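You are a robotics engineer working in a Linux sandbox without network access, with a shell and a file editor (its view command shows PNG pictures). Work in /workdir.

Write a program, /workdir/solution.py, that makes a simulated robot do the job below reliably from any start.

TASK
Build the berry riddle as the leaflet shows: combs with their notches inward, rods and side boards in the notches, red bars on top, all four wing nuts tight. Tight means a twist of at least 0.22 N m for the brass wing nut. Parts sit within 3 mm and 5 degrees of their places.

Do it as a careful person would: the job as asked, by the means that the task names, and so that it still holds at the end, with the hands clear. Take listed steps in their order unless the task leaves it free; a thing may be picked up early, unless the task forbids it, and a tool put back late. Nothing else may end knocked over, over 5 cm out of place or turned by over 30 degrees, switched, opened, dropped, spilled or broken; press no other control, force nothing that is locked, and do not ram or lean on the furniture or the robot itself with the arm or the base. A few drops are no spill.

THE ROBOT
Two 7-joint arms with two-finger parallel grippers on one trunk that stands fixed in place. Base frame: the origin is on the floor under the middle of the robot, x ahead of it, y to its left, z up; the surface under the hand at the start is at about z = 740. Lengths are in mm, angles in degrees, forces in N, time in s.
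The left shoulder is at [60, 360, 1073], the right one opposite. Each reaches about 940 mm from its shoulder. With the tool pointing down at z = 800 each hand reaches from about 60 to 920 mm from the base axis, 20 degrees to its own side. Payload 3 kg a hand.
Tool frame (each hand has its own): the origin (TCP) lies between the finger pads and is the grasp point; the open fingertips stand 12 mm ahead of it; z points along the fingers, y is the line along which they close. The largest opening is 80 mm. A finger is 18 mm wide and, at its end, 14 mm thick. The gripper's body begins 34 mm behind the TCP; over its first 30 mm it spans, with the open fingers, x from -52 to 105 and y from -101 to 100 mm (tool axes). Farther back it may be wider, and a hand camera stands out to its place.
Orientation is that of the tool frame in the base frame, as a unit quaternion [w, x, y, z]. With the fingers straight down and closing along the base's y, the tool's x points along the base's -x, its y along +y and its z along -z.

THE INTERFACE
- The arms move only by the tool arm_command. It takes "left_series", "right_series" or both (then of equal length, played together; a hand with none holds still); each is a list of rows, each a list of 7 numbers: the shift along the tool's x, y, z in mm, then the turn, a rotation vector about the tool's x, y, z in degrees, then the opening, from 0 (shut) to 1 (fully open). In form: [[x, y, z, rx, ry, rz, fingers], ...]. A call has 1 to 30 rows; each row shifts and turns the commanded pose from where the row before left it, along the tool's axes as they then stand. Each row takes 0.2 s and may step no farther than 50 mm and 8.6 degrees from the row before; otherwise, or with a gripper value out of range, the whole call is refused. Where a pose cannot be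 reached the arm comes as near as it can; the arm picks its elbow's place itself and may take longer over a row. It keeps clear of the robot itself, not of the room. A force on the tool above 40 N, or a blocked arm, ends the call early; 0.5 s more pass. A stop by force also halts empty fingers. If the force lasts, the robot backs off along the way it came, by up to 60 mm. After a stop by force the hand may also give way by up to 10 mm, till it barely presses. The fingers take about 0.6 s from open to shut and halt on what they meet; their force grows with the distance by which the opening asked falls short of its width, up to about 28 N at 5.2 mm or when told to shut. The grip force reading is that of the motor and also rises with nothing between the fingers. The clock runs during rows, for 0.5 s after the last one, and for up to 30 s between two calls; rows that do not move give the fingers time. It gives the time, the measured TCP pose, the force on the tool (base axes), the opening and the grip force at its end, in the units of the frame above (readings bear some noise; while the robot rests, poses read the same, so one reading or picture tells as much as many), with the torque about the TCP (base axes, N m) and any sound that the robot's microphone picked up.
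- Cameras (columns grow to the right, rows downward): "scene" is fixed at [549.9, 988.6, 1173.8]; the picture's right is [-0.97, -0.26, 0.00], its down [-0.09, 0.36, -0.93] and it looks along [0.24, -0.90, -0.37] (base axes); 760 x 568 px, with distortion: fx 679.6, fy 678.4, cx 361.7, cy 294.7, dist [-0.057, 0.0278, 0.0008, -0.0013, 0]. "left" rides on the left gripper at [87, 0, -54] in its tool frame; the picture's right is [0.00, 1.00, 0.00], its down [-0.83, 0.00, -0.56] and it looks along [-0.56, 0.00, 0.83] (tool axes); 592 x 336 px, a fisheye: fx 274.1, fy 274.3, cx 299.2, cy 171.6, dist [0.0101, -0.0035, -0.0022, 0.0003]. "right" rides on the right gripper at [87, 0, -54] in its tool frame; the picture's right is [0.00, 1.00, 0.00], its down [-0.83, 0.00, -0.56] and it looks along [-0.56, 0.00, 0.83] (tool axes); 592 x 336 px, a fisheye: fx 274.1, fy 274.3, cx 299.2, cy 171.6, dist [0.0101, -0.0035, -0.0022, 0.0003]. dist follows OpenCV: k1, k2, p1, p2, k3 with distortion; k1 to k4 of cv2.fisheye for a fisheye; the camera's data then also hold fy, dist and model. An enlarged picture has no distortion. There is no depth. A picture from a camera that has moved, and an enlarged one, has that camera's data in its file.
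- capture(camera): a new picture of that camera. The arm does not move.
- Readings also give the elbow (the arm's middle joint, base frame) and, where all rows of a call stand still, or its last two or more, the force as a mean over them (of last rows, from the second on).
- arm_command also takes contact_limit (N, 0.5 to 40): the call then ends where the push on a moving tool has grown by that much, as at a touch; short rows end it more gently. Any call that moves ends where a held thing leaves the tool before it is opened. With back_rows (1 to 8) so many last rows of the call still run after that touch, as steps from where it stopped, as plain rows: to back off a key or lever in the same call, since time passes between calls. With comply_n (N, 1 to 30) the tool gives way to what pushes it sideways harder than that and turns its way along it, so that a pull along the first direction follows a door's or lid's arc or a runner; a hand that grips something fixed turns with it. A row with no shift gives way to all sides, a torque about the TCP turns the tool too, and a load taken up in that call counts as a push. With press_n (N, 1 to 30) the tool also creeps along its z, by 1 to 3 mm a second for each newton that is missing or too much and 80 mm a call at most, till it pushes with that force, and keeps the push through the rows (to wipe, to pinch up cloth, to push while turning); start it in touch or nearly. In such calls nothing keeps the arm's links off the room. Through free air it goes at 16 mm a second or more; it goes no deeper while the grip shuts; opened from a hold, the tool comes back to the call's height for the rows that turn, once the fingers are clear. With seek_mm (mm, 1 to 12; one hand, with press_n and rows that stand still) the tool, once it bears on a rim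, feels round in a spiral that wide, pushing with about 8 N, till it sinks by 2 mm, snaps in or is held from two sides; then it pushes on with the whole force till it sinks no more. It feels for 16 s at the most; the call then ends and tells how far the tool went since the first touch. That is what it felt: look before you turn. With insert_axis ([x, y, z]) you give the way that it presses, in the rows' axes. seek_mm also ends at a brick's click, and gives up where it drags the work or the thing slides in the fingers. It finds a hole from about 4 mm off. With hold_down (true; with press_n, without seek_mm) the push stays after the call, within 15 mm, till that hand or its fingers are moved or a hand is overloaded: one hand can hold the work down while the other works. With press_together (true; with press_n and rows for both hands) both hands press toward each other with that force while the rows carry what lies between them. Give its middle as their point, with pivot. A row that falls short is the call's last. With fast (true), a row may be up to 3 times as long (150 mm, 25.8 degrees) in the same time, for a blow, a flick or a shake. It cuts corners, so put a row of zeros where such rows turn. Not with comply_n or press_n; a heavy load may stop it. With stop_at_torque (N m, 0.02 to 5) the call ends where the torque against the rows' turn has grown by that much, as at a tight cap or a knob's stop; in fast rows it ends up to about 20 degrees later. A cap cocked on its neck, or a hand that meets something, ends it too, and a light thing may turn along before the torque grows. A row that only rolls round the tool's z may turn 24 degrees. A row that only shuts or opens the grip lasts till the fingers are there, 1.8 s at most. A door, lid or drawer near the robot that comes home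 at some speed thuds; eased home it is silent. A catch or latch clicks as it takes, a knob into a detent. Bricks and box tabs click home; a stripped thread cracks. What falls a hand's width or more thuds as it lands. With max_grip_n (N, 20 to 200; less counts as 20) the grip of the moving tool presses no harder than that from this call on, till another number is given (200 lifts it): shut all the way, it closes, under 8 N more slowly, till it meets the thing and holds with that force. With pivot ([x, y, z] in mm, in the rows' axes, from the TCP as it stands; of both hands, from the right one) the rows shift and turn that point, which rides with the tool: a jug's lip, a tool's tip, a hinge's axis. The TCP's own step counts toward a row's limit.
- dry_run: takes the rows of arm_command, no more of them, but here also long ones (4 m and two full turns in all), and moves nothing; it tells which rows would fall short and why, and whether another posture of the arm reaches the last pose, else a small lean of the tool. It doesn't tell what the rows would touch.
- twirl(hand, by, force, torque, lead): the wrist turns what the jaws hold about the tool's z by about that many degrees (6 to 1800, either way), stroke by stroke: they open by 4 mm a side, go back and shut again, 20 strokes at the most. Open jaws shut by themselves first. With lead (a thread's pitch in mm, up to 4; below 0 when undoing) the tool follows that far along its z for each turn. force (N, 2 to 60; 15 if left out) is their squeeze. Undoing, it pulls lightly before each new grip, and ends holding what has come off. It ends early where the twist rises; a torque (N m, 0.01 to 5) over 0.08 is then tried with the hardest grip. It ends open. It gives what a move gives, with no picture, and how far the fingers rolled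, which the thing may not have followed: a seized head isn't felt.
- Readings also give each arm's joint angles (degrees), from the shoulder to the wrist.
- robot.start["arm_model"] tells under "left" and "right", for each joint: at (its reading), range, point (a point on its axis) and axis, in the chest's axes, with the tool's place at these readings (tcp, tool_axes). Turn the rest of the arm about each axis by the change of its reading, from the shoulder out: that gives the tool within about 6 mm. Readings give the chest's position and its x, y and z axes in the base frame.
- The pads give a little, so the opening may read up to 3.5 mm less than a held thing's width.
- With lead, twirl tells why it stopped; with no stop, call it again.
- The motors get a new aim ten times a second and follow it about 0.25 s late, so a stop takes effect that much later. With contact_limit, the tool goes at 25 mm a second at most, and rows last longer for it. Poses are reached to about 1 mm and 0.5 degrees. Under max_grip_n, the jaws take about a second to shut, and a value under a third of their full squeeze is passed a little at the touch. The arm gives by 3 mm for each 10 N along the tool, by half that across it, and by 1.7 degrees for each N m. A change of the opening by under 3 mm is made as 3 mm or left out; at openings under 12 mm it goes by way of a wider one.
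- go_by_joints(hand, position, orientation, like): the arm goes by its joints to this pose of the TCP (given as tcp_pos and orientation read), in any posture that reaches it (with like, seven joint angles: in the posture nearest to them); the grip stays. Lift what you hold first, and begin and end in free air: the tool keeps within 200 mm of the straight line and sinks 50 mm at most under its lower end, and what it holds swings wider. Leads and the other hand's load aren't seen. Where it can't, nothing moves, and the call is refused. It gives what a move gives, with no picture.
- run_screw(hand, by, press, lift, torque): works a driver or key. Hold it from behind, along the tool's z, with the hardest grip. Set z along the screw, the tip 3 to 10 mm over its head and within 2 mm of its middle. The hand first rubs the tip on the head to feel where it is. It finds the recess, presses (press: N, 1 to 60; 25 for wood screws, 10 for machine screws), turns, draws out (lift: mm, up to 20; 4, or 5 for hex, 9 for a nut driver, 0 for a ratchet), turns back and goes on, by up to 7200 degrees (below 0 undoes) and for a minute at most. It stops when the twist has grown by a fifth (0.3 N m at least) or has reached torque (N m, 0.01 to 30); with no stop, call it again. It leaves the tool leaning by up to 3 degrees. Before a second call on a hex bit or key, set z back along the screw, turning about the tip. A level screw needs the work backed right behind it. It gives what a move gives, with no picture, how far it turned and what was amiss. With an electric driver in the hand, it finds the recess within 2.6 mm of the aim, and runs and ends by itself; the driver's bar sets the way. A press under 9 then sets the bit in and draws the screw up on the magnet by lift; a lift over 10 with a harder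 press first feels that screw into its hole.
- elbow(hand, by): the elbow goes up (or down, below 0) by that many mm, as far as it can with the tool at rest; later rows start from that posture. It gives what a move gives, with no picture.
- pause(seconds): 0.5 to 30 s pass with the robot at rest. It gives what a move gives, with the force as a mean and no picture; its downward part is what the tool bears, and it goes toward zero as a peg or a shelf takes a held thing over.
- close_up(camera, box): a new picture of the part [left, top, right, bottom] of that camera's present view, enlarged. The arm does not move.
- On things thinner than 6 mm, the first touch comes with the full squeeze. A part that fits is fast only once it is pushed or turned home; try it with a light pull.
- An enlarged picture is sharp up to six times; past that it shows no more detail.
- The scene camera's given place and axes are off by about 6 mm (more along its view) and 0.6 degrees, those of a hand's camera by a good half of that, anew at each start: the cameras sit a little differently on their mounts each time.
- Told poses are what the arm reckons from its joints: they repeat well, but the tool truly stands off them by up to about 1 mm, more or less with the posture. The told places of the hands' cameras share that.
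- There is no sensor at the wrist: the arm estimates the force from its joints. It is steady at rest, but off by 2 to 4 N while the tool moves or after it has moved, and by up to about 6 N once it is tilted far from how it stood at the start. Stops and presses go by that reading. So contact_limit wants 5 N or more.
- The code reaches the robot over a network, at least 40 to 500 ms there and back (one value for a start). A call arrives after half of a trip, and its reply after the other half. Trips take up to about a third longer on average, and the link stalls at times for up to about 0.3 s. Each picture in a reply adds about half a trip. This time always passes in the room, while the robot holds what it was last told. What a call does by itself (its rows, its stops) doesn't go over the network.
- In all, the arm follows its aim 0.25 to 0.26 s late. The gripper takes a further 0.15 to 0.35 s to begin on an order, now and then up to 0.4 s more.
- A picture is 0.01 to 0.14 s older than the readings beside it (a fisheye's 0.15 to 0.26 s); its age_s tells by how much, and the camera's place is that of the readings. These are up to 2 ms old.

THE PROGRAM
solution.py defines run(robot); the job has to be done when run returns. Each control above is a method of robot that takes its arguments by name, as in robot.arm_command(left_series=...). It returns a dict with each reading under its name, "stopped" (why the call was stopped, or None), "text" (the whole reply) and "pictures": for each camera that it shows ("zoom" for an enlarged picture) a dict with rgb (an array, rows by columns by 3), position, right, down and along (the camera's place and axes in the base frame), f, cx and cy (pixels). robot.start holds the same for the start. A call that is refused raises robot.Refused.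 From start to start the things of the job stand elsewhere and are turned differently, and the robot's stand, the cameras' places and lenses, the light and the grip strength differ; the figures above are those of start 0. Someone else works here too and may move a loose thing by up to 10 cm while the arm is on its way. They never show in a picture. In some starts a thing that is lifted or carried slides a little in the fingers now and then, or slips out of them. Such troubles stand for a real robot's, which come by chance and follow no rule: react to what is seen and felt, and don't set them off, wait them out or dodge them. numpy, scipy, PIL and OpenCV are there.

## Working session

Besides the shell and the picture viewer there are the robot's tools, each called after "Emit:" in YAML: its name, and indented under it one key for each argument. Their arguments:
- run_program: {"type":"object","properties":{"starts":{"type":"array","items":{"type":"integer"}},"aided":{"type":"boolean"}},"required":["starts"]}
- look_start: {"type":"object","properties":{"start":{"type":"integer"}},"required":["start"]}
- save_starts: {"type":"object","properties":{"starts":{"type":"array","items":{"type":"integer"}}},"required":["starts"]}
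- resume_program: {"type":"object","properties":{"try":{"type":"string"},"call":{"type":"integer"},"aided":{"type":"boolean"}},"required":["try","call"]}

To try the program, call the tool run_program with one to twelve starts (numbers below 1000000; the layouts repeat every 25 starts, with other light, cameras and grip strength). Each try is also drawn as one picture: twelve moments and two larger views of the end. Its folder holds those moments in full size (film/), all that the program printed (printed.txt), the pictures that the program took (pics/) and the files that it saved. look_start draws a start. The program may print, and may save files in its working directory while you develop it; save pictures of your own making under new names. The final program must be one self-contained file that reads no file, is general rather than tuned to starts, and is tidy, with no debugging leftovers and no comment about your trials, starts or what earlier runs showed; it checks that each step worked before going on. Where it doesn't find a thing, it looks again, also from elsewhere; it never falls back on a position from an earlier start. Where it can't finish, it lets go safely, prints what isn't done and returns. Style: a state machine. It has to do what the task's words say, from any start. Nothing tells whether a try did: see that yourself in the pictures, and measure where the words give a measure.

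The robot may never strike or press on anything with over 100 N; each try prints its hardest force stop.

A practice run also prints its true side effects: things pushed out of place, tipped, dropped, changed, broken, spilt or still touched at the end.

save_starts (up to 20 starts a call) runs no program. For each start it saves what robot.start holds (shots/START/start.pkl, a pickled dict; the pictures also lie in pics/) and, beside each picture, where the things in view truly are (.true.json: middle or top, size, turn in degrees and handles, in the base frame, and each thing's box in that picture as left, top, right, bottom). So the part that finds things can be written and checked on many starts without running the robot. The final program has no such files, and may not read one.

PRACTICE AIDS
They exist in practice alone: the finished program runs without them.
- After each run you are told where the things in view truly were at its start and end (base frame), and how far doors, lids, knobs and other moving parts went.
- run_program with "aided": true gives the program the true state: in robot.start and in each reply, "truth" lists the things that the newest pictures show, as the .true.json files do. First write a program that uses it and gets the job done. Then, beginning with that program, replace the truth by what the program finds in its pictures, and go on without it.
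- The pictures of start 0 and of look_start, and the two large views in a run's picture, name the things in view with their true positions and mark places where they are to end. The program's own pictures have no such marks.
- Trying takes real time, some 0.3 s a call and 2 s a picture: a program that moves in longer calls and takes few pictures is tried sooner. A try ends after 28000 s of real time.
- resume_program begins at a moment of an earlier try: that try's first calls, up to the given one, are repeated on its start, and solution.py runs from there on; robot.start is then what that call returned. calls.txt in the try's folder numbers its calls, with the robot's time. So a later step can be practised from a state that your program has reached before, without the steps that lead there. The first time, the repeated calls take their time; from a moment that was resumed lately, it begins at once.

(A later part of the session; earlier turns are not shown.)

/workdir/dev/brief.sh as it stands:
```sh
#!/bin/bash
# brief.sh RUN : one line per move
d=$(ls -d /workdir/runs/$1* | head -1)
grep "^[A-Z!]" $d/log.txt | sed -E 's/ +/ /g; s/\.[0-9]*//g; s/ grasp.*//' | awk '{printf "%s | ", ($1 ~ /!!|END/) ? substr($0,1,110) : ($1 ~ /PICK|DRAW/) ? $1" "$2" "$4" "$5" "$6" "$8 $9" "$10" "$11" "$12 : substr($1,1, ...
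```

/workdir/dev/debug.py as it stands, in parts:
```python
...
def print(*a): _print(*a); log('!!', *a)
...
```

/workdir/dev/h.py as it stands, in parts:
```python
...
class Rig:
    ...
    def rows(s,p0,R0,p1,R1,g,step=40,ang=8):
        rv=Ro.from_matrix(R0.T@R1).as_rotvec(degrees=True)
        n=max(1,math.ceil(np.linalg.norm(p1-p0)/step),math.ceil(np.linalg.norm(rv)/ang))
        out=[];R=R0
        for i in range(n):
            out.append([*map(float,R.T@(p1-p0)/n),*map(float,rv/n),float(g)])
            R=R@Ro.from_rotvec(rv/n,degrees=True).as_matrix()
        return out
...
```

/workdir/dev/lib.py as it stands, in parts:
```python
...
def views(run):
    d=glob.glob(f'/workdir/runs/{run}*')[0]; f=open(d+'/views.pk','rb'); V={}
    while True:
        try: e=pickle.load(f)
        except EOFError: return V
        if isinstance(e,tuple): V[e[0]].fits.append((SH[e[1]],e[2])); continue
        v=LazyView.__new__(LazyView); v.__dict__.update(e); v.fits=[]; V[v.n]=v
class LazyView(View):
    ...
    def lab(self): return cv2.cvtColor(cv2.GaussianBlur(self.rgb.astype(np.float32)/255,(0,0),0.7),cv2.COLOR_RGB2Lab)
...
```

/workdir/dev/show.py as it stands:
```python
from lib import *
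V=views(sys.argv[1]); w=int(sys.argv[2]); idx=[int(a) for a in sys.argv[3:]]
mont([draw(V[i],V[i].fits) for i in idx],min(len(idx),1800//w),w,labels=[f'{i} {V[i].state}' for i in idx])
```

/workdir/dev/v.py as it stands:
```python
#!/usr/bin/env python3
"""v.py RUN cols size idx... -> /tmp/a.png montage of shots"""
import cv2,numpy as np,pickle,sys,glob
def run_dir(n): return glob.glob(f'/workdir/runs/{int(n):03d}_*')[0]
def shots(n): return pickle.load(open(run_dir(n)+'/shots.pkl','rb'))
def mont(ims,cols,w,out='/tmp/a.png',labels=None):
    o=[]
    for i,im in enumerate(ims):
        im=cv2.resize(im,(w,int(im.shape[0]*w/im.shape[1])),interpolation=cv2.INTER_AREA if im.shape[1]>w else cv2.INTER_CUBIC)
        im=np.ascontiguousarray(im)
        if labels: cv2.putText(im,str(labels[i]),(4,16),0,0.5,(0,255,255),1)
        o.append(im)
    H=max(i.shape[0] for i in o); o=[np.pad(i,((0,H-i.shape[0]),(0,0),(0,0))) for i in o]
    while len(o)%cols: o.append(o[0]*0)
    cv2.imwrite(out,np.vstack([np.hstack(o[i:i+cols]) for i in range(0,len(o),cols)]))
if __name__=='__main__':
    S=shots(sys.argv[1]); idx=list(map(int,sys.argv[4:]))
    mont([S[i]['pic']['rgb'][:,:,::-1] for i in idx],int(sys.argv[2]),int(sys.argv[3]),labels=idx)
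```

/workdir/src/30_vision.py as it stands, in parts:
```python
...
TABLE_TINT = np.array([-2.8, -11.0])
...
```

```bash
cd /workdir && sed -n 278,372p src/70_states.py
```

```text
        for seat in bench.open_seats():
            if seat.part or self.unsure:
                part = seat.part or Part(seat.shape, bench.place_of(seat))
                home = self.lies_home(part, seat, views)
                if seat.part and not home:
                    print(f"CHECK: a {seat.shape.name} does not lie home")
                    self.setbacks, self.unsure = self.setbacks + 1, True
                seat.part = part if home else None
        for seat in bench.next_seats():
            if seat.shape is NUT and self.unsure:   # one may have slipped on to its stud
                found = fit_on_stud(views, raised(bench.place_of(seat), ENTRY[NUT] - PLAIN_TIP))
                seat.part = Part(NUT, found.pose) if found.support > 0.6 else None
        return State.SURVEY if self.unsure and bench.next_seats() else State.CHOOSE

    def choose(self):
        """Plans the next move."""
        bench = self.bench
        if bench.site is None:
            bench.choose_site()
        strays = sorted((part for part in bench.loose if part.astray), key=lambda part: -part.points[:, 2].max())
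        if strays:
            return self.rescue(strays)
        way = difference(bench.site, bench.base.pose)
        if np.linalg.norm(way[:2]) > (10 if len(bench.built) == 1 else 25) or abs(way[5]) > 8:
            return self.clear_way()
        seats = bench.next_seats()
        for seat in bench.seats:
            if seat.shape is NUT and seat.part and not seat.tight:
                arm = max(self.arms, key=lambda arm: arm.slack(tool_pose(*seat.part.pose[:3, 3])) + 20 * (arm is self.arm))
                self.move = Move(0, arm, seat.part, None, GRIPS[NUT][0], WING_GAP, seat=seat)
                return State.TIGHTEN
        if not seats:
            return State.FINISH
        self.move = bench.plan_build(seats)
        if self.move:
            return State.PICK
        due = [part for part in bench.loose if part.shape is seats[0].shape]
        return self.make_room([(part, seats[0]) for part in due] + [(part, None) for part in bench.neighbours(due)])

    def rescue(self, strays):
        """What has toppled, or rides on something, is put right before all else."""
        self.unsure, self.mishap = True, strays[0].pose
        self.move = self.bench.plan_righting(strays[0]) if self.parkings < MOST_PARKINGS else None
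        if self.move:
            self.parkings += 1
            return State.PICK
        return self.make_room([(part, None) for part in strays + self.bench.neighbours(strays)])

    def clear_way(self):
        """The far studs are out of reach where the base stands, so it is drawn nearer; what is in its way goes aside first."""
        bench = self.bench
        bench.choose_site()
        blockers, _ = bench.in_the_way(bench.site)
        aside = [(part, None) for part in dict.fromkeys(bench.cramped_nuts() + blockers)]
        if self.plan_parking(aside, bench.base_sweep(bench.site)):
            return State.PICK
        if blockers:
            return self.stuck("the base's way cannot be cleared")
        self.move = bench.plan_drag(bench.site)
        if not self.move and len(bench.built) > 1:
            bench.site = bench.base.pose
            return State.CHOOSE
        return State.DRAW_BASE if self.move else self.stuck("the base cannot be gripped")

    def plan_parking(self, choices, keep_clear=()):
        """Takes up the first of these parts that can be moved to where it serves its seat; tells whether there is one."""
        for part, seat in choices if self.parkings < MOST_PARKINGS else []:
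            for target in [seat] if seat else self.bench.seats_by_need(part):
                self.move = self.bench.plan_park(part, target, keep_clear)
                if self.move:
                    self.parkings += 1
                    return True
        return False

    def make_room(self, choices):
        """Moves one of these parts, or else the riddle away from it."""
        bench = self.bench
        if self.plan_parking(choices):
            return State.PICK
        site = bench.site_away_from([part for part, _ in choices]) if self.parkings < MOST_PARKINGS else None
        self.move = site is not None and bench.plan_drag(site)
        if not self.move:
            return self.stuck("no way is found to fetch the next part")
        bench.site, self.parkings = site, self.parkings + 1
        return State.DRAW_BASE

    def stuck(self, reason):
        print(reason)
        return State.RECOVER if self.surveys < 4 else State.FINISH

    # ------------------------------------------------------------ moving things on the table

    def take_hold(self):
        """Looks at the part from above and from close by, and shuts the fingers on it."""
        move, arm, part, width = self.move, self.use(self.move.arm), self.move.part, self.move.grip.width
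```

```bash
cd /workdir && cat src/30_vision.py
```

```text
# ---------------------------------------------------------------- fitting shapes to pictures

TABLE_TINT = np.array([-2.8, -11.0])


class View:
    """An enlarged (pinhole) picture, with the correction of its camera's told place."""

    def __init__(self, picture, corrections, hand, screens=()):
        u, _, vt = np.linalg.svd(np.c_[picture["right"], picture["down"], picture["along"]])
        self.told = frame(picture["position"], u @ vt)
        self.corrections, self.hand, self.screens = corrections, hand, list(screens)
        self.f, self.centre = picture["f"], np.array([picture["cx"], picture["cy"]]) - 0.5
        self.rgb = np.ascontiguousarray(picture["rgb"], np.uint8)
        self.size = np.array(self.rgb.shape[1::-1])
        self.lab = cv2.cvtColor(cv2.GaussianBlur(self.rgb.astype(np.float32) / 255, (0, 0), 0.7), cv2.COLOR_RGB2Lab)

    @property
    def pose(self):
        return self.told @ self.corrections[self.hand]

    def colours(self):
        """The pixels of each of the colours on the table, balanced by the table's own blue."""
        light, tint = self.lab[..., 0], self.lab[..., 1:]
        blue = (tint[..., 0] < 3) & (tint[..., 1] < 1) & (light > 15)
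        if blue.mean() > 0.1:
            cast = np.median(tint[blue], axis=0) - TABLE_TINT
            tint = tint - cast * np.minimum(light / np.median(light[blue]), 1)[..., None] * 0.8
        a, b = tint[..., 0], tint[..., 1]
        hue, chroma = np.degrees(np.arctan2(b, a)), np.hypot(a, b)
        return {"table": (b < -1.5) & (a < 5),
                "brass": (b > 3) & (hue > 60),
                "wood": (hue > 66) & (hue < 112) & (chroma > 15),
                "brown": (hue > 20) & (hue < 75) & (a > 1.5) & (chroma < 28) & (light < 58),
                "red": (np.abs(hue) < 43) & (a > 20),
                "bright": (chroma > 13) & (b > 3),
                "white": (chroma < 20) & (b > 0) & (light > 55)}

    def project(self, points, camera=None):
        """Pixels and depths of points."""
        local = apply(inverse(self.pose if camera is None else camera), points)
        depth = np.maximum(local[:, 2], 1e-3)
        return self.centre + self.f * local[:, :2] / depth[:, None], local[:, 2]

    def at_height(self, pixels, z):
        """Where the sight lines through pixels are at a height."""
        rays = np.c_[(pixels - self.centre) / self.f, np.ones(len(pixels))] @ self.pose[:3, :3].T
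        return self.pose[:3, 3] + rays * ((z - self.pose[2, 3]) / np.minimum(rays[:, 2], -1e-3))[:, None]

    def sees(self, points, others=(), border=4):
        pixels, depth = self.project(points)
        seen = (depth > 12) & ((pixels > border) & (pixels < self.size - 1 - border)).all(1)
        for boxes, pose in [*others, *self.screens]:
            if seen.any():
                back = inverse(pose)
                eye, local = apply(back, self.pose[:3, 3]), apply(back, points[seen])
                if rays_blocked(eye, local, np.array([[boxes[:, 0].min(0), boxes[:, 1].max(0)]])).any():
                    seen[seen] = ~rays_blocked(eye, local, boxes)
        return seen


def sample(image, pixels):
    flat = pixels.reshape(len(pixels), -1, 2).astype(np.float32)
    values = cv2.remap(image, flat, None, cv2.INTER_LINEAR, borderMode=cv2.BORDER_REPLICATE)
    return values.reshape(pixels.shape[:-1] + image.shape[2:])


class Scan:
    """How strong the picture's edges are across each visible edge point of a shape."""

    def __init__(self, view, shape, pose, others):
        self.view, self.shape = view, shape
        points, tangents, outward = shape.outline(apply(inverse(pose), view.pose[:3, 3]))
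        seen = view.sees(apply(pose, points), others)
        points, tangents, outward = points[seen], tangents[seen], outward[seen]
        pixels, _ = view.project(apply(pose, points))
        along = view.project(apply(pose, points + 0.1 * tangents))[0] - pixels
        away = view.project(apply(pose, points + 0.1 * outward))[0] - pixels
        normals = unit(along)[:, ::-1] * [1, -1]
        normals *= np.where((normals * away).sum(1) < 0, -1, 1)[:, None]
        cells = np.c_[pixels // 2.5, np.round(np.abs(normals[:, 0]) * 2)]
        keep = np.unique(cells, axis=0, return_index=True)[1] if len(cells) else np.zeros(0, int)
        rim = keep[outward[keep].any(1)]
        if len(rim):  # A crease that runs right beside the outline cannot be told from it.
            apart = pixels[keep, None] - pixels[rim]
            beside = ((np.abs((apart * normals[rim]).sum(2)) < 3) & (np.linalg.norm(apart, axis=2) < 25)
                      & (np.abs(normals[keep] @ normals[rim].T) > 0.99))
            keep = keep[outward[keep].any(1) | ~beside.any(1)]
        self.points, self.pixels, self.normals = points[keep], pixels[keep], normals[keep]
        self.on_outline = outward[keep].any(1)

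    def moved(self, pose, camera=None):
        """How far each point lies across its edge, in pixels, with the shape at this pose."""
        return ((self.view.project(apply(pose, self.points), camera)[0] - self.pixels) * self.normals).sum(1)

    def slopes(self, pose):
        return np.stack([(self.moved(pose @ offset(step)) - self.moved(pose)) / 0.02 for step in 0.02 * np.eye(6)], 1)

    def strengths(self, reach):
        """Colour change at each whole pixel from -reach to reach across the edges."""
        across = np.arange(-reach - 1, reach + 2)[None, :, None, None] * self.normals[:, None, None]
        along = np.array([-1.5, 0, 1.5])[None, None, :, None] * (self.normals[:, ::-1] * [1, -1])[:, None, None]
        colours = sample(self.view.lab, self.pixels[:, None, None] + across + along).mean(2)
        return np.linalg.norm((colours[:, 2:] - colours[:, :-2]) * [0.6, 1, 1], axis=2)

    def trust(self, reach):
        """An edge of the outline counts for little unless the part's colour lies within it."""
        if self.shape is BASE or not self.shape.colour:
            return np.ones((len(self.pixels), 2 * reach + 1), np.float32)
        within = self.pixels[:, None] + (np.arange(-reach, reach + 1) - 2.0)[None, :, None] * self.normals[:, None]
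        share = sample(self.view.colours[self.shape.colour].view(np.uint8) * 255, within) / 255
        return np.where(self.on_outline[:, None], 0.25 + 0.75 * share, 1.0).astype(np.float32)

    def peaks(self, reach):
        """The place and the weight of the likeliest edge within reach of each point."""
        strength = self.strengths(reach + 1)
        left, middle, right = strength[:, :-2], strength[:, 1:-1], strength[:, 2:]
        place = np.arange(-reach, reach + 1) + 0.5 * (right - left) / np.maximum(2 * middle - left - right, 1e-3)
        clear = ((middle >= left) & (middle > right) & (middle > 1.5)) * middle ** 2 / (middle ** 2 + 25) * self.trust(reach)
        best = np.argmax(clear * np.sqrt(middle) * np.exp(-np.clip(place / reach, -9, 9) ** 2), axis=1)
        rows = np.arange(len(best))
        return np.clip(place[rows, best], -reach - 1, reach + 1), clear[rows, best]


@dataclasses.dataclass
class Fit:
    pose: np.ndarray
    support: float = 0.0   # the share of the visible edge points that the pictures bear out
    points: int = 0        # and their number


def scans_of(views, shape, pose, others):
    return [scan for scan in (Scan(view, shape, pose, others) for view in views) if len(scan.points)]


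def search(views, shape, pose, reach, others=()):
    """The pose within reach (mm and degrees, in the shape's axes) whose edges lie best on the pictures'."""
    scans = scans_of(views, shape, pose, others)
    if not scans:
        return pose
    slopes = [scan.slopes(pose) * reach for scan in scans]
    half = int(np.clip(np.percentile(np.abs(np.concatenate(slopes)).sum(1), 90), 5, 70))
    strength = np.concatenate([scan.strengths(half) for scan in scans])
    strength *= strength >= ndimage.maximum_filter1d(strength, 3, axis=1)
    strength = strength ** 2 / (strength ** 2 + 64) * np.concatenate([scan.trust(half) for scan in scans])
    slopes, random = np.concatenate(slopes), np.random.default_rng(0)
    # The few points that tell of some direction (the ends of a rod, say) count for more.
    weights = (slopes @ np.linalg.inv(slopes.T @ slopes + 100 * np.eye(6)) * slopes).sum(1)
    weights = np.minimum(weights / max(weights.mean(), 1e-9), 12) + 0.5
    chance = np.minimum(300 * weights / weights.sum(), 1)
    thin = random.random(len(chance)) < chance
    strength, slopes, weights = strength[thin], slopes[thin].astype(np.float32), (weights / chance)[thin]
    rows, weights = np.arange(len(slopes), dtype=np.int32) * (2 * half + 1), np.float32(weights / weights.sum())
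    trials = random.uniform(-1, 1, (2500, 6))
    trials[0] = 0
    for width in (0.12, 0.06, 0.03, 0.015):
        blur = np.maximum(0.9, 0.7 * width * np.linalg.norm(slopes, axis=1))[:, None]
        score = strength.copy()
        for step in range(1, min(half, int(2 * np.percentile(blur, 90)) + 1) + 1):
            fade = np.exp(-0.5 * (step / blur) ** 2)
            score[:, step:] = np.maximum(score[:, step:], strength[:, :-step] * fade)
            score[:, :-step] = np.maximum(score[:, :-step], strength[:, step:] * fade)
        score[:, [0, -1]] = score.mean(1, keepdims=True)
        places = np.clip(trials.astype(np.float32) @ slopes.T + half + 0.5, 0, 2 * half).astype(np.int32)
        total = score.ravel()[places + rows] @ weights - 0.004 * (trials ** 2 * (np.array(reach) > 0)).sum(1)
        best = trials[np.argsort(-total)[:30]]
        leaps = np.repeat(best[:5], 100, 0)
        leaps[np.arange(500), random.integers(0, 6, 500) * (np.arange(500) % 2)] = random.uniform(-1, 1, 500)
        trials = np.concatenate([best, leaps, np.repeat(best, 30, 0) + random.normal(0, width, (900, 6))])
    return pose @ offset(best[0] * reach)


def robust(misses, scale):
    return 1 / (1 + (misses / scale) ** 2) ** 2


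def refine(views, shape, pose, prior, sigma, others=()):
    """Least squares on the nearest edges; sigma tells how far the pose may stray from the prior.

    A seventh unknown takes up the fraction of a pixel by which blur widens or narrows the outline.
    """
    stiffness = 1 / np.maximum(np.r_[sigma, 0.5], 1e-4) ** 2
    result = Fit(pose)
    for reach, scale in ((4, 2.5), (3, 1.5), (2, 1.0)):
        scans = scans_of(views, shape, pose, others)
        if not scans:
            return Fit(pose)
        slopes = np.concatenate([np.c_[scan.slopes(pose), scan.on_outline] for scan in scans])
        places, weights = (np.concatenate(column) for column in zip(*(scan.peaks(reach) for scan in scans)))
        strayed, step = np.r_[-difference(pose, prior), 0], np.zeros(7)
        for _ in range(5):
            weighted = slopes.T * weights * robust(places - slopes @ step, scale)
            step = np.linalg.solve(weighted @ slopes + np.diag(stiffness), weighted @ places - stiffness * strayed)
        pose = pose @ offset(step[:6])
        hits = (np.abs(places - slopes @ step) < 1.2) & (weights > 0.2)
        result = Fit(pose, float(hits.mean()), int(hits.sum()))
    return result


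def fit(views, shape, guess, reach, sigma=None, others=()):
    """Refines the guess, and the best pose that a search round it gives; the better of the two."""
    reach = np.array(reach, float)
    sigma = reach if sigma is None else sigma
    near, far = (refine(views, shape, pose, guess, sigma, others) for pose in (guess, search(views, shape, guess, reach, others)))
    best = near if near.support > far.support and near.points > 0.8 * far.points else far
    if shape is COMB and 0.35 < best.support < 0.85:   # it fits fairly well one notch off
        for pose in [best.pose @ shift(step) for step in (-ROD_SPACING, ROD_SPACING)]:
            other = refine(views, shape, pose, pose, sigma, others)
            best = other if other.support > best.support + 0.08 else best
    return best


def calibrate_camera(views, shape, start, fits):
    """Finds how a hand's camera truly sits, from a thing on the table seen with the hand turned several ways.

    The unknowns are the camera's correction, the thing's place and a small error of the arm in each view.
    It gives the thing's pose and the largest of those errors.
    """
    corrections, hand = views[0].corrections, views[0].hand
    sigma = np.r_[[5] * 3, [0.7] * 3, 100, 100, 0.5, 100, ([0.25] * 3 + [0.03] * 3) * len(views)]
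    values = np.r_[difference(np.eye(4), corrections[hand]), np.zeros(len(sigma) - 6)]

    def poses(values, index):
        return (shift(*values[6:9]) @ start @ spin(z=values[9]),
                views[index].told @ offset(values[10 + 6 * index:][:6]) @ offset(values[:6]))

    in_camera = [inverse(view.pose) @ found.pose for view, found in zip(views, fits)]
    for reach, scales in ((3, (30, 10, 4, 2)), (3, (2, 1.5)), (2, (1, 1))):
        scans = [Scan(view, shape, view.pose @ pose, ()) for view, pose in zip(views, in_camera)]
        peaks = [scan.peaks(reach) for scan in scans]
        for scale in scales:
            information, pull = np.diag(1 / sigma ** 2), -values / sigma ** 2
            for index, (scan, (places, weights)) in enumerate(zip(scans, peaks)):
                now = scan.moved(*poses(values, index))
                used = np.r_[:10, 10 + 6 * index + np.arange(6)]
                slopes = np.stack([(scan.moved(*poses(values + step, index)) - now) / 0.01
                                   for step in 0.01 * np.eye(len(values))[used]], 1)
                weighted = slopes.T * weights * robust(places - now, scale)
                information[np.ix_(used, used)] += weighted @ slopes
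                pull[used] += weighted @ (places - now)
            values = values + np.linalg.solve(information, pull)
        in_camera = [inverse(camera) @ pose for pose, camera in (poses(values, index) for index in range(len(views)))]
    corrections[hand] = offset(values[:6])
    return poses(values, 0)[0], np.abs(values[10:].reshape(-1, 6)[:, :3]).max()
```

```bash
cd /workdir && ./py dev/show.py 033_start77 500 57 58 59 60 61 && dev/brief.sh 033_start77 | sed -n 1,70p | cut -c1-200
```

```text
CALc0 | CALc11 | SURc22 | CHOc31 | 
PICK c31 r111 right board [634-56 740 81 0 | PARc42 | CHOc50 | 
PICK c50 r140 left board [687-1 740 92 0 | PARc61 | CHOc69 | 
DRAW_BASE c69 r162 right base [853-14 739 98 0 | SURc82 | CHOc91 | 
PICK c91 r244 right comb [813 -243 740 -178 | APPc102 | AIMc104 | ENTc108 | SEAc110 | CHEc115 | CHOc119 | 
PICK c119 r277 right comb [811 -200 740 -0 | APPc129 | AIMc131 | ENTc136 | SEAc138 | CHEc143 | CHOc147 | 
PICK c147 r309 left rod [770428 758 -0 0 | APPc158 | AIMc160 | ENTc164 | SEAc166 | CHEc169 | CHOc173 | 
PICK c173 r337 left rod [770388 758 -0 0 | APPc183 | AIMc185 | ENTc191 | !! ENTER: the rod is not seen in the fingers | RECc193 | PARc193 | RECc199 | CHEc200 | SURc204 | CHOc213 | 
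PICK c213 r401 left rod [770387 758 -0 0 | APPc224 | AIMc226 | ENTc232 | !! ENTER: the rod is not seen in the fingers | RECc234 | PARc234 | RECc240 | CHEc241 | SURc245 | CHOc254 | 
PICK c254 r473 left rod [769387 758 -0 0 | APPc265 | AIMc267 | ENTc270 | SEAc272 | CHEc275 | CHOc279 | 
PICK c279 r508 left rod [770346 758 -0 0 | APPc289 | AIMc291 | ENTc294 | SEAc296 | CHEc299 | CHOc303 | 
PICK c303 r536 left rod [770303 758 -0 0 | APPc313 | AIMc315 | ENTc319 | APPc322 | AIMc324 | ENTc327 | SEAc329 | CHEc332 | CHOc336 | 
PICK c336 r571 left rod [770262 758 -0 0 | APPc346 | AIMc348 | ENTc351 | SEAc353 | CHEc355 | CHOc359 | 
PICK c359 r600 left rod [770221 758 -0 0 | APPc369 | AIMc371 | ENTc377 | SEAc379 | CHEc381 | CHOc385 | 
PICK c385 r635 left rod [769182 758 -0 0 | APPc395 | AIMc397 | ENTc400 | SEAc402 | CHEc404 | CHOc408 | 
PICK c408 r665 left board [611282 739 89 0 | APPc418 | AIMc420 | ENTc431 | SEAc433 | CHEc436 | CHOc440 | 
PICK c440 r704 right board [680 -459 740 89 | !! PICK: the part has slipped out of the right hand | RECc451 | CHEc452 | SURc456 | CHOc465 | 
PICK c465 r748 right board [680 -461 740 90 | APPc476 | AIMc478 | ENTc489 | SEAc491 | CHEc494 | CHOc498 | 
PICK c498 r791 right bar [812 -295 740 1 | APPc508 | AIMc510 | ENTc514 | SEAc519 | CHEc522 | CHOc526 | 
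PICK c526 r830 right bar [855 -397 740 21 | APPc536 | AIMc538 | ENTc542 | SEAc547 | CHEc550 | CHOc554 | 
PICK c554 r876 right nut [617 -350 740 12 | APPc564 | AIMc566 | !! AIM: the part has slipped out of the right hand | RECc568 | CHEc568 | SURc572 | SEAc581 | SURc590 | SEAc599 | SEAc608 | SEAc617 | SEA
PICK c654 r1420 right nut [659 -282 740 173 | APPc664 | AIMc666 | ENTc670 | SEAc672 | TIGc673 | CHOc727 | 
PICK c727 r1576 right nut [606 -274 740 -6 | APPc738 | AIMc740 | !! AIM: the part has slipped out of the right hand | RECc744 | CHEc746 | SURc750 | SEAc759 | CHOc768 | 
PICK c768 r1650 left nut [633-57 790 37 22] | PARc779 | RECc785 | CHEc786 | SURc790 | CHOc799 | 
TIGc799 | CHOc857 | 
PICK c857 r1822 left nut [751 187 740 -117 | APPc868 | AIMc870 | ENTc874 | SEAc876 | TIGc877 | CHOc930 | 
PICK c930 r1970 right nut [667 -227 740 -4 | PARc941 | !! PARK: the part has slipped out of the right hand | RECc944 | CHEc944 | SURc948 | CHOc957 | 
PICK c957 r1998 right nut [666 -215 740 153 | APPc968 | !! APPROACH: the part has slipped out of the right hand | RECc971 | CHEc971 | SURc975 | SEAc984 | CHOc993 | 
!! no way is found to fetch the next part | RECc993 | CHEc993 | SURc997 | SEAc1006 | CHOc1015 | 
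!! no way is found to fetch the next part | RECc1015 | CHEc1015 | SURc1019 | SEAc1028 | CHOc1037 | 
!! no way is found to fetch the next part | FINc1037 | !! Not done: a nut is not in its place | END c1038 t2547 r2215 {'left': array([-4, -1, -6, 0, 0, 0]), 'right': array([-3, -3, -3, -0, 0, 0])} | 
```

View /tmp/a.png

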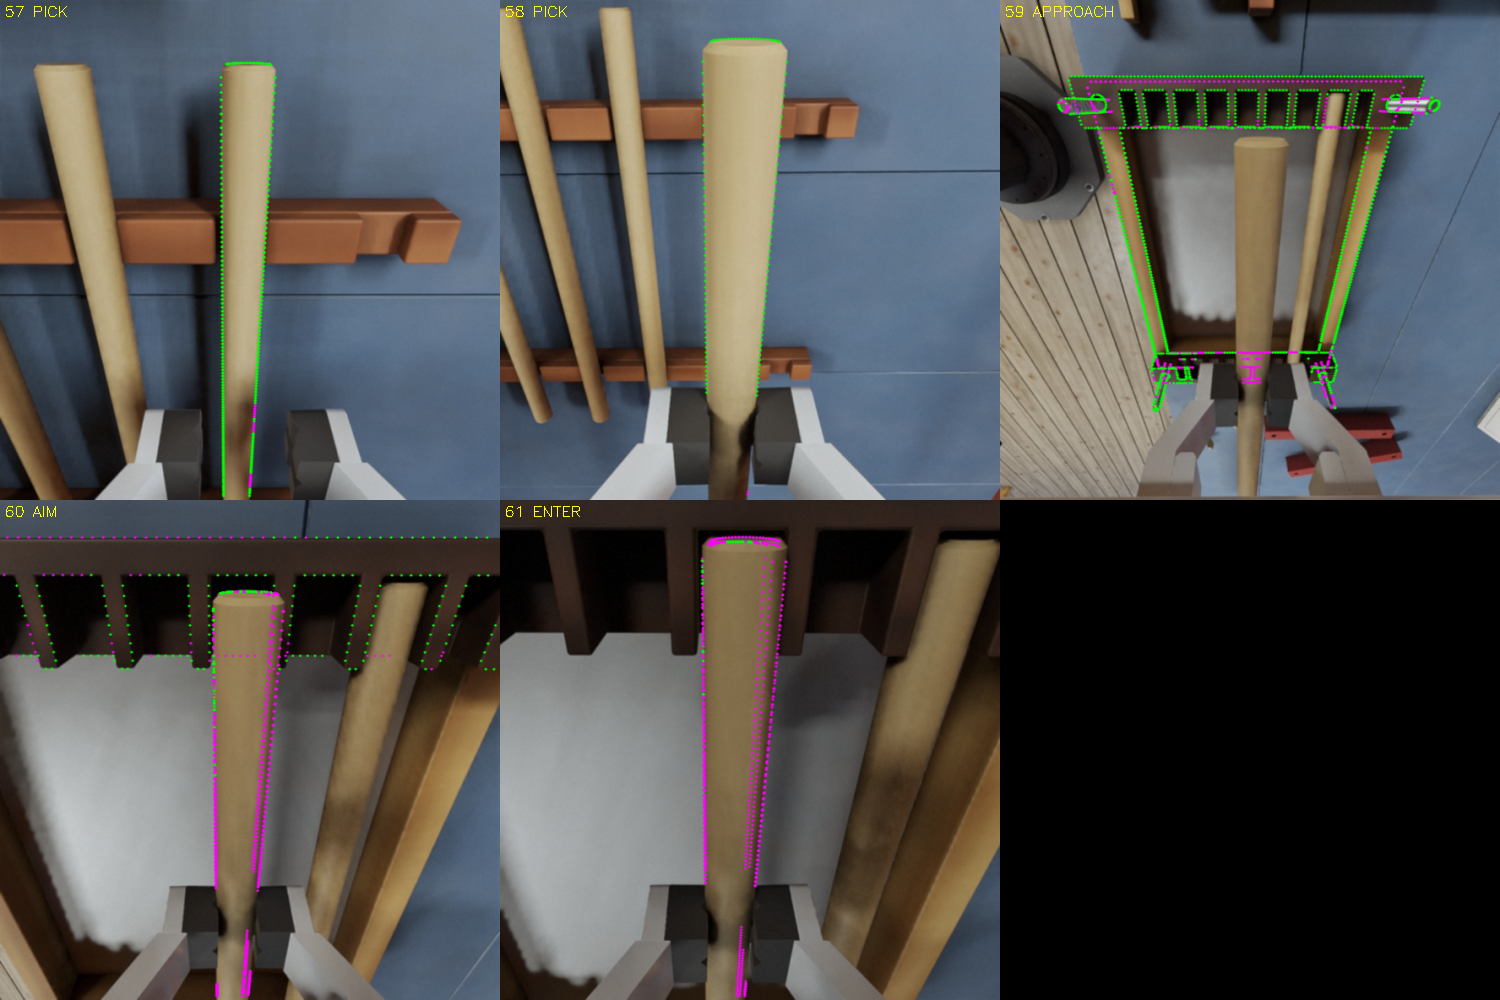

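```bash
cd /workdir && cat dev/lib.py && cat dev/show.py && cat dev/debug.py
```

```text
import sys,glob; sys.path.insert(0,'/workdir/dev')
for _f in sorted(glob.glob('/workdir/src/*.py')): exec(compile(open(_f).read(),_f,'exec'))
from v import *
np.set_printoptions(precision=2,suppress=True,linewidth=200)
def draw(view,items,others=(),scale=1,im=None):
    if im is None: im=cv2.resize(view.rgb[:,:,::-1],None,fx=scale,fy=scale,interpolation=cv2.INTER_CUBIC).copy()
    for shape,pose in items:
        s=Scan(view,shape,pose,others)
        if not len(s.points): continue
        pl,w=s.peaks(2)
        for p,a,b in zip(s.pixels,pl,w):
            q=(p+0.5)*scale-0.5
            cv2.circle(im,(int(q[0]*16),int(q[1]*16)),14,(0,255,0) if abs(a)<1.2 and b>.25 else (255,0,255),-1,cv2.LINE_AA,4)
    return im
def p6(T): return np.r_[T[:3,3],yaw_of(T),tilt_of(T)]
def rect(view,T,u0,u1,v0,v1,s=8,grid=True):
    """picture of the plane z=0 of frame T"""
    us=np.arange(u0,u1,1/s); vs=np.arange(v1,v0,-1/s); U,Vv=np.meshgrid(us,vs)
    px,_=view.project(apply(T,np.c_[U.ravel(),Vv.ravel(),0*U.ravel()]))
    im=cv2.remap(view.rgb[:,:,::-1],px.reshape(*U.shape,2).astype(np.float32),None,cv2.INTER_CUBIC)
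    if grid:
        im=im.copy()
        for u in range(int(np.ceil(u0)),int(u1)):
            x=int(round((u-u0)*s)); cv2.line(im,(x,0),(x,10 if u%5==0 else 4),(255,255,255),1)
            if u%10==0: cv2.putText(im,str(u),(x-8,22),0,.35,(0,255,255),1)
        for v in range(int(np.ceil(v0)),int(v1)):
            y=int(round((v1-v)*s)); cv2.line(im,(0,y),(10 if v%5==0 else 4,y),(255,255,255),1)
            if v%10==0: cv2.putText(im,str(v),(12,y+3),0,.35,(0,255,255),1)
    return im
def edges_along(view,T,a,b,w,thr=2.0):
    a=np.array(a,float);b=np.array(b,float);w=np.array(w,float); L=np.linalg.norm(b-a); t=np.arange(0,L,0.05)
    P=a+np.outer(t/L,b-a); P=P[:,None]+np.linspace(-1,1,15)[None,:,None]*w
    px,_=view.project(apply(T,P.reshape(-1,3))); c=sample(view.lab,px.reshape(len(t),15,2)).mean(1)
    g=np.linalg.norm(ndimage.gaussian_filter1d(c,3,axis=0,order=1),axis=1)*20
    k=np.where((g>thr)&(g>=ndimage.maximum_filter1d(g,21)))[0]; ax=np.argmax(abs(b-a))
    return ' '.join('%.2f(%d)'%(P[i,7,ax],g[i]) for i in k)
import pickle
def load_views(path):
    out,truth=pickle.load(open(path,'rb')); cor={'left':np.eye(4),'right':np.eye(4)}; V=[]
    for tag,d in out:
        v=View.__new__(View); v.__dict__.update(d); v.corrections=cor; v.tag=tag
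        v.lab=cv2.cvtColor(cv2.GaussianBlur(v.rgb.astype(np.float32)/255,(0,0),0.7),cv2.COLOR_RGB2Lab); V.append(v)
    return V,truth,cor
NAMES={'riddle base':BASE,'birch rod':ROD,'notched comb':COMB,'side board':BOARD,'clamp bar':BAR,'brass wing nut':NUT}
def true_parts(truth):
    out=[]
    for t in truth:
        if t['name'] not in NAMES: continue
        s=NAMES[t['name']]; x,y,z=t['centre']
        out.append((s,flat_pose(x,y,z if s is ROD else z-t['size'][2]/2,t['yaw']+(90 if s in(COMB,BAR) else 0))))
    return out
SH={s.name:s for s in (BASE,BAR,COMB,ROD,BOARD,NUT,STUD)}; SH.update(studs=STUD,riddle=BASE)
def views(run):
    d=glob.glob(f'/workdir/runs/{run}*')[0]; f=open(d+'/views.pk','rb'); V={}
    while True:
        try: e=pickle.load(f)
        except EOFError: return V
        if isinstance(e,tuple): V[e[0]].fits.append((SH[e[1]],e[2])); continue
        v=LazyView.__new__(LazyView); v.__dict__.update(e); v.fits=[]; V[v.n]=v
class LazyView(View):
    def rgb(self): return cv2.imdecode(self.png,1)
    def lab(self): return cv2.cvtColor(cv2.GaussianBlur(self.rgb.astype(np.float32)/255,(0,0),0.7),cv2.COLOR_RGB2Lab)
def recal(V):
    cor=V[1].corrections={'left':np.eye(4),'right':np.eye(4)}
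    for v in V.values(): v.corrections=cor
    for o in (1,6):
        vs=[V[i] for i in range(o,o+5)]; b=Survey(vs[:1]).find({BASE:1},[])[0]
        F=[fit([v],BASE,b.pose,[14,14,7,2,2,2]) for v in vs]
        T,e=calibrate_camera(vs,BASE,flat_pose(*b.pose[:2,3],740,yaw_of(b.pose)),F)
        print([round(f.support,2) for f in F],p6(T),round(e,2),difference(np.eye(4),cor[vs[0].hand]))
import io,zlib,types
class _U(pickle.Unpickler):
    def persistent_load(self,i): return SH[i[1]] if i[0]=='shape' else types.SimpleNamespace(Refused=KeyError) if i[0]=='robot' else KeyError if i[0]=='refused' else globals()[i[1]]
def job_at(run,call,name=None):
    f=open(glob.glob(f'/workdir/runs/{run}*')[0]+'/states.pk','rb')
    while True:
        c,n,b=pickle.load(f)
        if c==call and name in(None,n): return _U(io.BytesIO(zlib.decompress(b))).load()
def bench_map(B):
    im=np.dstack([B.free*120]*3).astype(np.uint8); im[cells(B.fixed)]=(0,0,255)
    for p in B.parts: im[cells(p.points)]=255
    return im[::-1,::-1]
from lib import *
V=views(sys.argv[1]); w=int(sys.argv[2]); idx=[int(a) for a in sys.argv[3:]]
mont([draw(V[i],V[i].fits) for i in idx],min(len(idx),1800//w),w,labels=[f'{i} {V[i].state}' for i in idx])


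# ================================================================ dev hooks
import pickle as _pk, os as _os, time as _time, traceback as _tb
RESUME = None
np.set_printoptions(precision=2, suppress=True, linewidth=220)
_LOG = open('log.txt', 'w', buffering=1); _G = dict(calls=0, views=0, t=0.0)
_print = print
def log(*a): _print(*a, file=_LOG)
def print(*a): _print(*a); log('!!', *a)
def _p(T): return np.r_[T[:3, 3], yaw_of(T), tilt_of(T)] if T is not None else None
class _Proxy:
    def __init__(self, r): self._r = r; self.start = r.start; self.Refused = r.Refused
    def __getattr__(self, n):
        def f(**k):
            _G['calls'] += 1; r = getattr(self._r, n)(**k); _G['t'] = r.get('time', _G['t'])
            if r.get('stopped'): log('    stop c%d' % _G['calls'], r['stopped'][:200])
            if 'ound' in r.get('text', '') and n != 'close_up':
                log('    snd c%d' % _G['calls'], [l for l in r['text'].split('\n') if 'ound' in l])
            if 'truth' in r: _G['truth'] = r['truth']
            return r
        return f
_SH = {s.name: s for s in (BASE, BAR, COMB, ROD, BOARD, NUT, STUD)}
class _P(_pk.Pickler):
    def persistent_id(self, o):
        if isinstance(o, Shape): return ('shape', o.name)
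        if isinstance(o, _Proxy): return ('robot', 0)
        if o is _G['robot'].Refused: return ('refused', 0)
        if isinstance(o, type) and o.__name__ in globals() and globals()[o.__name__] is o: return ('cls', o.__name__)
    def reducer_override(self, o):
        if type(o).__name__ in globals() and globals()[type(o).__name__] is type(o) and not isinstance(o, enum.Enum) and type(o).__name__ != 'Rotation':
            return (object.__new__, (type(o),), o.__dict__)
        return NotImplemented
class _U(_pk.Unpickler):
    def persistent_load(self, i): return _SH[i[1]] if i[0] == 'shape' else _G['robot'] if i[0] == 'robot' else _G['robot'].Refused if i[0] == 'refused' else globals()[i[1]]
_look = Arm.look
def _look2(self, *a, **k):
    v = _look(self, *a, **k); _G['views'] += 1; v.n = _G['views']; j = _G['job']
    d = {k: x for k, x in v.__dict__.items() if k not in ('lab', 'rgb')}; d['png'] = cv2.imencode('.jpg', v.rgb, [1, 97, cv2.IMWRITE_JPEG_SAMPLING_FACTOR, cv2.IMWRITE_JPEG_SAMPLING_FACTOR_444])[1]
    d['parts'] = [(p.shape.name, p.pose) for p in j.bench.parts if p]; d['held'] = j.held; d['state'] = _G['state']
    d['part'] = j.move and j.move.part.shape.name; d['truth'] = _G.get('truth'); d['call'] = _G['calls']
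    _pk.dump(d, _G['vf']); _G['vf'].flush(); return v
Arm.look = _look2
def _wrap(name):
    f = globals()[name]
    def g(views, shape, pose, *a, **k):
        _G['d'] = _G.get('d', 0) + 1
        try: r = f(views, shape, pose, *a, **k)
        finally: _G['d'] -= 1
        if not _G['d'] and not _G.get('quiet'): log('    %s v%d %s s%.2f n%d' % (name, views[0].n, shape.name, r.support, r.points), difference(pose, r.pose))
        if not _G['d'] and not _G.get('quiet'): _pk.dump((views[0].n, shape.name, r.pose), _G['vf'])
        return r
    globals()[name] = g
_wrap('fit'); _wrap('refine')
_find = Survey.find
def _find2(self, *a):
    _G['quiet'] = 1; r = _find(self, *a); _G['quiet'] = 0
    log('    found', len(r), '; '.join('%s %.0f %.0f %.0f y%.0f t%.0f' % (p.shape.name, *_p(p.pose)) for p in sorted(r, key=lambda p: not p.astray))); return r
Survey.find = _find2
_align = Arm.align
def _align2(self, goal, *a):
    c = _G['calls']; e = difference(goal, self.pose); _align(self, goal, *a); log('    align', e, '->', difference(goal, self.pose), _G['calls'] - c)
Arm.align = _align2
_sink = Arm.sink
def _sink2(self, by, *a, **k):
    g = raised(self.aim, -by); r = _sink(self, by, *a, **k); log('    sink %.1f' % by, difference(g, self.pose), 'F', self.force); return r
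Arm.sink = _sink2
_shut = Arm.shut
def _shut2(self, g):
    r = _shut(self, g)
    if _G['state'] != 'TIGHTEN' or not r: log('    shut %.1f -> %.1f' % (g, self.gap))
    return r
Arm.shut = _shut2
_turn = Job.turn_nut
def _turn2(self, *a, **k):
    r = _turn(self, *a, **k); m = self.arm; log('    turn', a[1], _p(m.pose)[:3], 'h%.0f' % heading(m.pose), 'F', m.force, 'T', m.twist, 'gap', m.gap, r, 't%.0f' % _G['t']); return r
Job.turn_nut = _turn2
_open = Arm.open
def _open2(self, g):
    t = self.twist; _open(self, g)
    if _G['state'] == 'TIGHTEN' and g: log('    opened: twist', t, '->', self.twist)
Arm.open = _open2
def run(robot):
    _G['robot'] = _Proxy(robot); _G['vf'] = open('views.pk', 'wb'); sf = open('states.pk', 'wb'); t0 = _time.time()
    if RESUME:
        f = open(RESUME[0] + '/states.pk', 'rb'); _G['calls'] = RESUME[1]
        while True:
            c, name, blob = _pk.load(f)
            if c == RESUME[1] and (len(RESUME) < 3 or name == RESUME[2]): break
        import io, zlib; job = _U(io.BytesIO(zlib.decompress(blob))).load(); state = State[name]
        if 'patch_job' in globals(): patch_job(job)
    else: job, state = Job(_G['robot']), State.CALIBRATE
    _G['job'] = job
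    while state:
        import io, zlib; b = io.BytesIO(); _P(b).dump(job); _pk.dump((_G['calls'], state.name, zlib.compress(b.getvalue(), 1)), sf); sf.flush()
        m = job.move; _G['state'] = state.name
        log('%s c%d t%.0f r%.0f' % (state.name, _G['calls'], _G['t'], _time.time() - t0), *(['%s %s at' % (m.arm.name, m.part.shape.name), _p(m.part.pose), 'to', _p(m.goal), 'grasp', inverse(m.grasp)[:3, 3], 'gap', m.gap, 'short', m.short, 'roll', m.roll] if state.name in ('PICK', 'DRAW_BASE') else []))
        try: state = job.step(state)
        except Exception: log(_tb.format_exc()); raise
    log('END c%d t%.0f r%.0f' % (_G['calls'], _G['t'], _time.time() - t0), job.arms[0].corrections and {k: difference(np.eye(4), v) for k, v in job.arms[0].corrections.items()})
def _quiet(cls, name):
    f = getattr(cls, name) if cls else globals()[name]
    def g(*a):
        q = _G.get('quiet'); _G['quiet'] = 1; t = _time.time(); r = f(*a); _G['quiet'] = q
        if cls: log('    search v%d %s %.0fs' % (a[0].views[0].n, a[0].shape.name, _time.time() - t), [(_p(p.pose), round(roll_of(p.pose))) for p in r])
        elif not q and r is not a[2]: log('    reconsider v%d s%.2f -> s%.2f' % (a[0][0].n, a[2].support, r.support), _p(r.pose))
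        return r
    setattr(cls, name, g) if cls else globals().update({name: g})
_quiet(Search, 'find'); _quiet(None, 'reconsider')
_unwind = Arm.unwind
def _unwind2(self):
    q = self.reading('joint angles'); t = _G['t']; _unwind(self); log('    unwind', self.name, q, '->', self.reading('joint angles'), difference(self.home, self.pose), 't%.0f' % (_G['t'] - t))
Arm.unwind = _unwind2
```

```bash
cd /workdir && cat > /tmp/c.py <<'E'
from lib import *
for run in sys.argv[1:]:
    V=views(run); rows=[]
    for i,v in V.items():
        light,tint=v.lab[...,0],v.lab[...,1:]
        blue=(tint[...,0]<3)&(tint[...,1]<1)&(light>15)
        if blue.mean()>0.1: rows.append((i,v.hand,v.state,blue.mean(),*(np.median(tint[blue],axis=0)-TABLE_TINT),np.median(light[blue])))
        del v.lab; del v.rgb
    for h in('left','right'):
        R=[r for r in rows if r[1]==h]; c=np.array([r[4:7] for r in R])
        print(run,h,'first',c[0],'pct5',np.percentile(c,5,axis=0),'50',np.percentile(c,50,axis=0),'95',np.percentile(c,95,axis=0),'max',c.max(0),'n>4:',(c[:,1]>c[0,1]+4).sum(),len(c))
E
./py /tmp/c.py 033_start77 033_start72 033_start74 033_start76 032_start62 032_start63 032_start64 032_start65 032_start66 032_start67 032_start68 032_start70
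```

```text
033_start77 left first [ 1.63 -1.11 43.8 ] pct5 [ 1.33 -3.23 36.77] 50 [ 1.66 -1.78 43.16] 95 [ 2.1  10.02 47.74] max [ 3.36 10.91 59.8 ] n>4: 17 141
033_start77 right first [ 0.63 -0.03 45.61] pct5 [-0.4  -2.47 38.57] 50 [ 0.13 -1.06 49.85] 95 [ 1.11  1.19 57.82] max [ 2.77  4.69 62.35] n>4: 1 153
033_start72 left first [ 0.41  4.47 41.8 ] pct5 [-0.03  2.28 36.13] 50 [ 0.39  3.39 41.83] 95 [ 0.78  4.95 47.1 ] max [ 1.41  6.08 48.42] n>4: 0 182
033_start72 right first [ 1.75  8.34 41.06] pct5 [ 1.35  5.28 36.42] 50 [ 1.54  6.9  44.67] 95 [ 2.08  8.52 51.26] max [ 2.38  8.75 53.8 ] n>4: 0 180
033_start74 left first [ 1.61  4.36 45.36] pct5 [ 1.41  1.36 35.67] 50 [ 1.63  3.37 41.85] 95 [ 2.07  5.15 47.73] max [ 2.1   5.81 50.31] n>4: 0 110
033_start74 right first [ 1.46  5.05 43.93] pct5 [ 0.64  2.29 36.72] 50 [ 1.22  4.25 49.4 ] 95 [ 1.94  5.73 55.64] max [ 3.17  7.56 57.53] n>4: 0 131
033_start76 left first [ 1.89  5.02 43.83] pct5 [ 1.46  3.65 37.85] 50 [ 1.7   4.45 43.85] 95 [ 2.07  6.21 48.31] max [ 2.33  8.59 50.67] n>4: 0 144
033_start76 right first [ 1.21 -0.2  40.02] pct5 [ 0.72 -3.79 35.44] 50 [ 1.17 -1.64 41.54] 95 [ 1.5   7.19 48.71] max [ 2.55 10.72 63.03] n>4: 7 124
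032_start62 left first [-0.47 -1.56 47.02] pct5 [-0.78 -4.91 35.88] 50 [-0.17 -2.3  43.07] 95 [ 0.45  7.91 48.22] max [ 1.47  9.91 64.43] n>4: 10 120
032_start62 right first [ 1.77  2.31 43.94] pct5 [ 0.92 -1.21 40.81] 50 [ 1.71  0.86 49.66] 95 [ 2.8   5.4  56.51] max [ 3.72  6.45 61.66] n>4: 1 235
032_start63 left first [-1.37  4.95 57.55] pct5 [-1.64  1.41 42.67] 50 [-1.18  4.91 49.67] 95 [ 0.26  7.56 56.27] max [ 1.14 10.06 57.55] n>4: 2 86
032_start63 right first [-0.14  5.88 45.98] pct5 [-0.71  0.38 40.21] 50 [-0.17  3.11 48.16] 95 [ 0.96  6.54 56.17] max [ 2.14  9.91 60.26] n>4: 1 105
032_start64 left first [-1.06  0.28 46.83] pct5 [-1.2  -0.7  36.94] 50 [-0.64  0.22 41.18] 95 [-0.2   2.55 46.87] max [ 0.35  3.48 48.63] n>4: 0 77
032_start64 right first [-0.37  1.22 39.59] pct5 [-1.62 -1.94 32.17] 50 [-0.72 -0.2  43.84] 95 [ 0.16  3.   52.5 ] max [ 0.53 11.05 59.55] n>4: 1 81
032_start65 left first [ 0.19  0.05 56.85] pct5 [-0.38 -1.91 42.83] 50 [ 0.02  0.8  51.12] 95 [ 1.56  7.74 57.04] max [ 1.99  9.94 60.46] n>4: 21 76
032_start65 right first [ 0.44 -0.62 56.25] pct5 [-0.08 -4.6  45.46] 50 [ 0.52 -1.45 54.64] 95 [ 1.47  4.25 60.53] max [ 1.88 10.   79.06] n>4: 8 113
032_start66 left first [-0.75  5.2  59.42] pct5 [-1.31  2.45 43.94] 50 [-0.89  5.31 58.03] 95 [ 0.71  7.89 62.95] max [ 1.55  9.92 70.04] n>4: 1 81
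032_start66 right first [-0.72  4.67 47.16] pct5 [-1.24 -0.29 40.4 ] 50 [-0.75  2.27 49.41] 95 [ 0.76  6.17 55.99] max [ 1.42  9.69 60.45] n>4: 2 91
032_start67 left first [-1.33 -1.88 62.26] pct5 [-1.59 -4.18 42.2 ] 50 [-0.67 -0.91 52.85] 95 [ 0.36  8.14 59.05] max [ 1.53  9.83 65.06] n>4: 28 103
032_start67 right first [ 0.55  1.84 47.78] pct5 [-0.64 -3.17 41.73] 50 [ 0.38 -0.54 51.42] 95 [ 1.76 10.58 60.61] max [ 1.86 11.31 76.06] n>4: 13 100
032_start68 left first [ 0.24  0.88 48.18] pct5 [-0.43 -1.07 40.42] 50 [ 0.16  0.56 47.21] 95 [ 1.04  2.63 54.24] max [ 1.22  5.94 55.55] n>4: 1 75
032_start68 right first [ 0.74  2.27 39.56] pct5 [ 0.23 -0.32 34.66] 50 [ 0.69  1.3  41.71] 95 [ 1.38  3.56 48.16] max [ 1.58  7.67 55.79] n>4: 2 99
032_start70 left first [ 0.97 -0.89 49.76] pct5 [ 0.73 -3.48 39.21] 50 [ 1.17 -1.12 44.59] 95 [ 2.08  7.63 49.84] max [ 2.38 10.16 57.59] n>4: 7 75
032_start70 right first [ 1.22  1.92 44.35] pct5 [ 0.21 -0.86 33.42] 50 [ 0.82  0.97 47.74] 95 [ 1.88  3.65 54.82] max [ 2.17  7.34 57.42] n>4: 1 111
```

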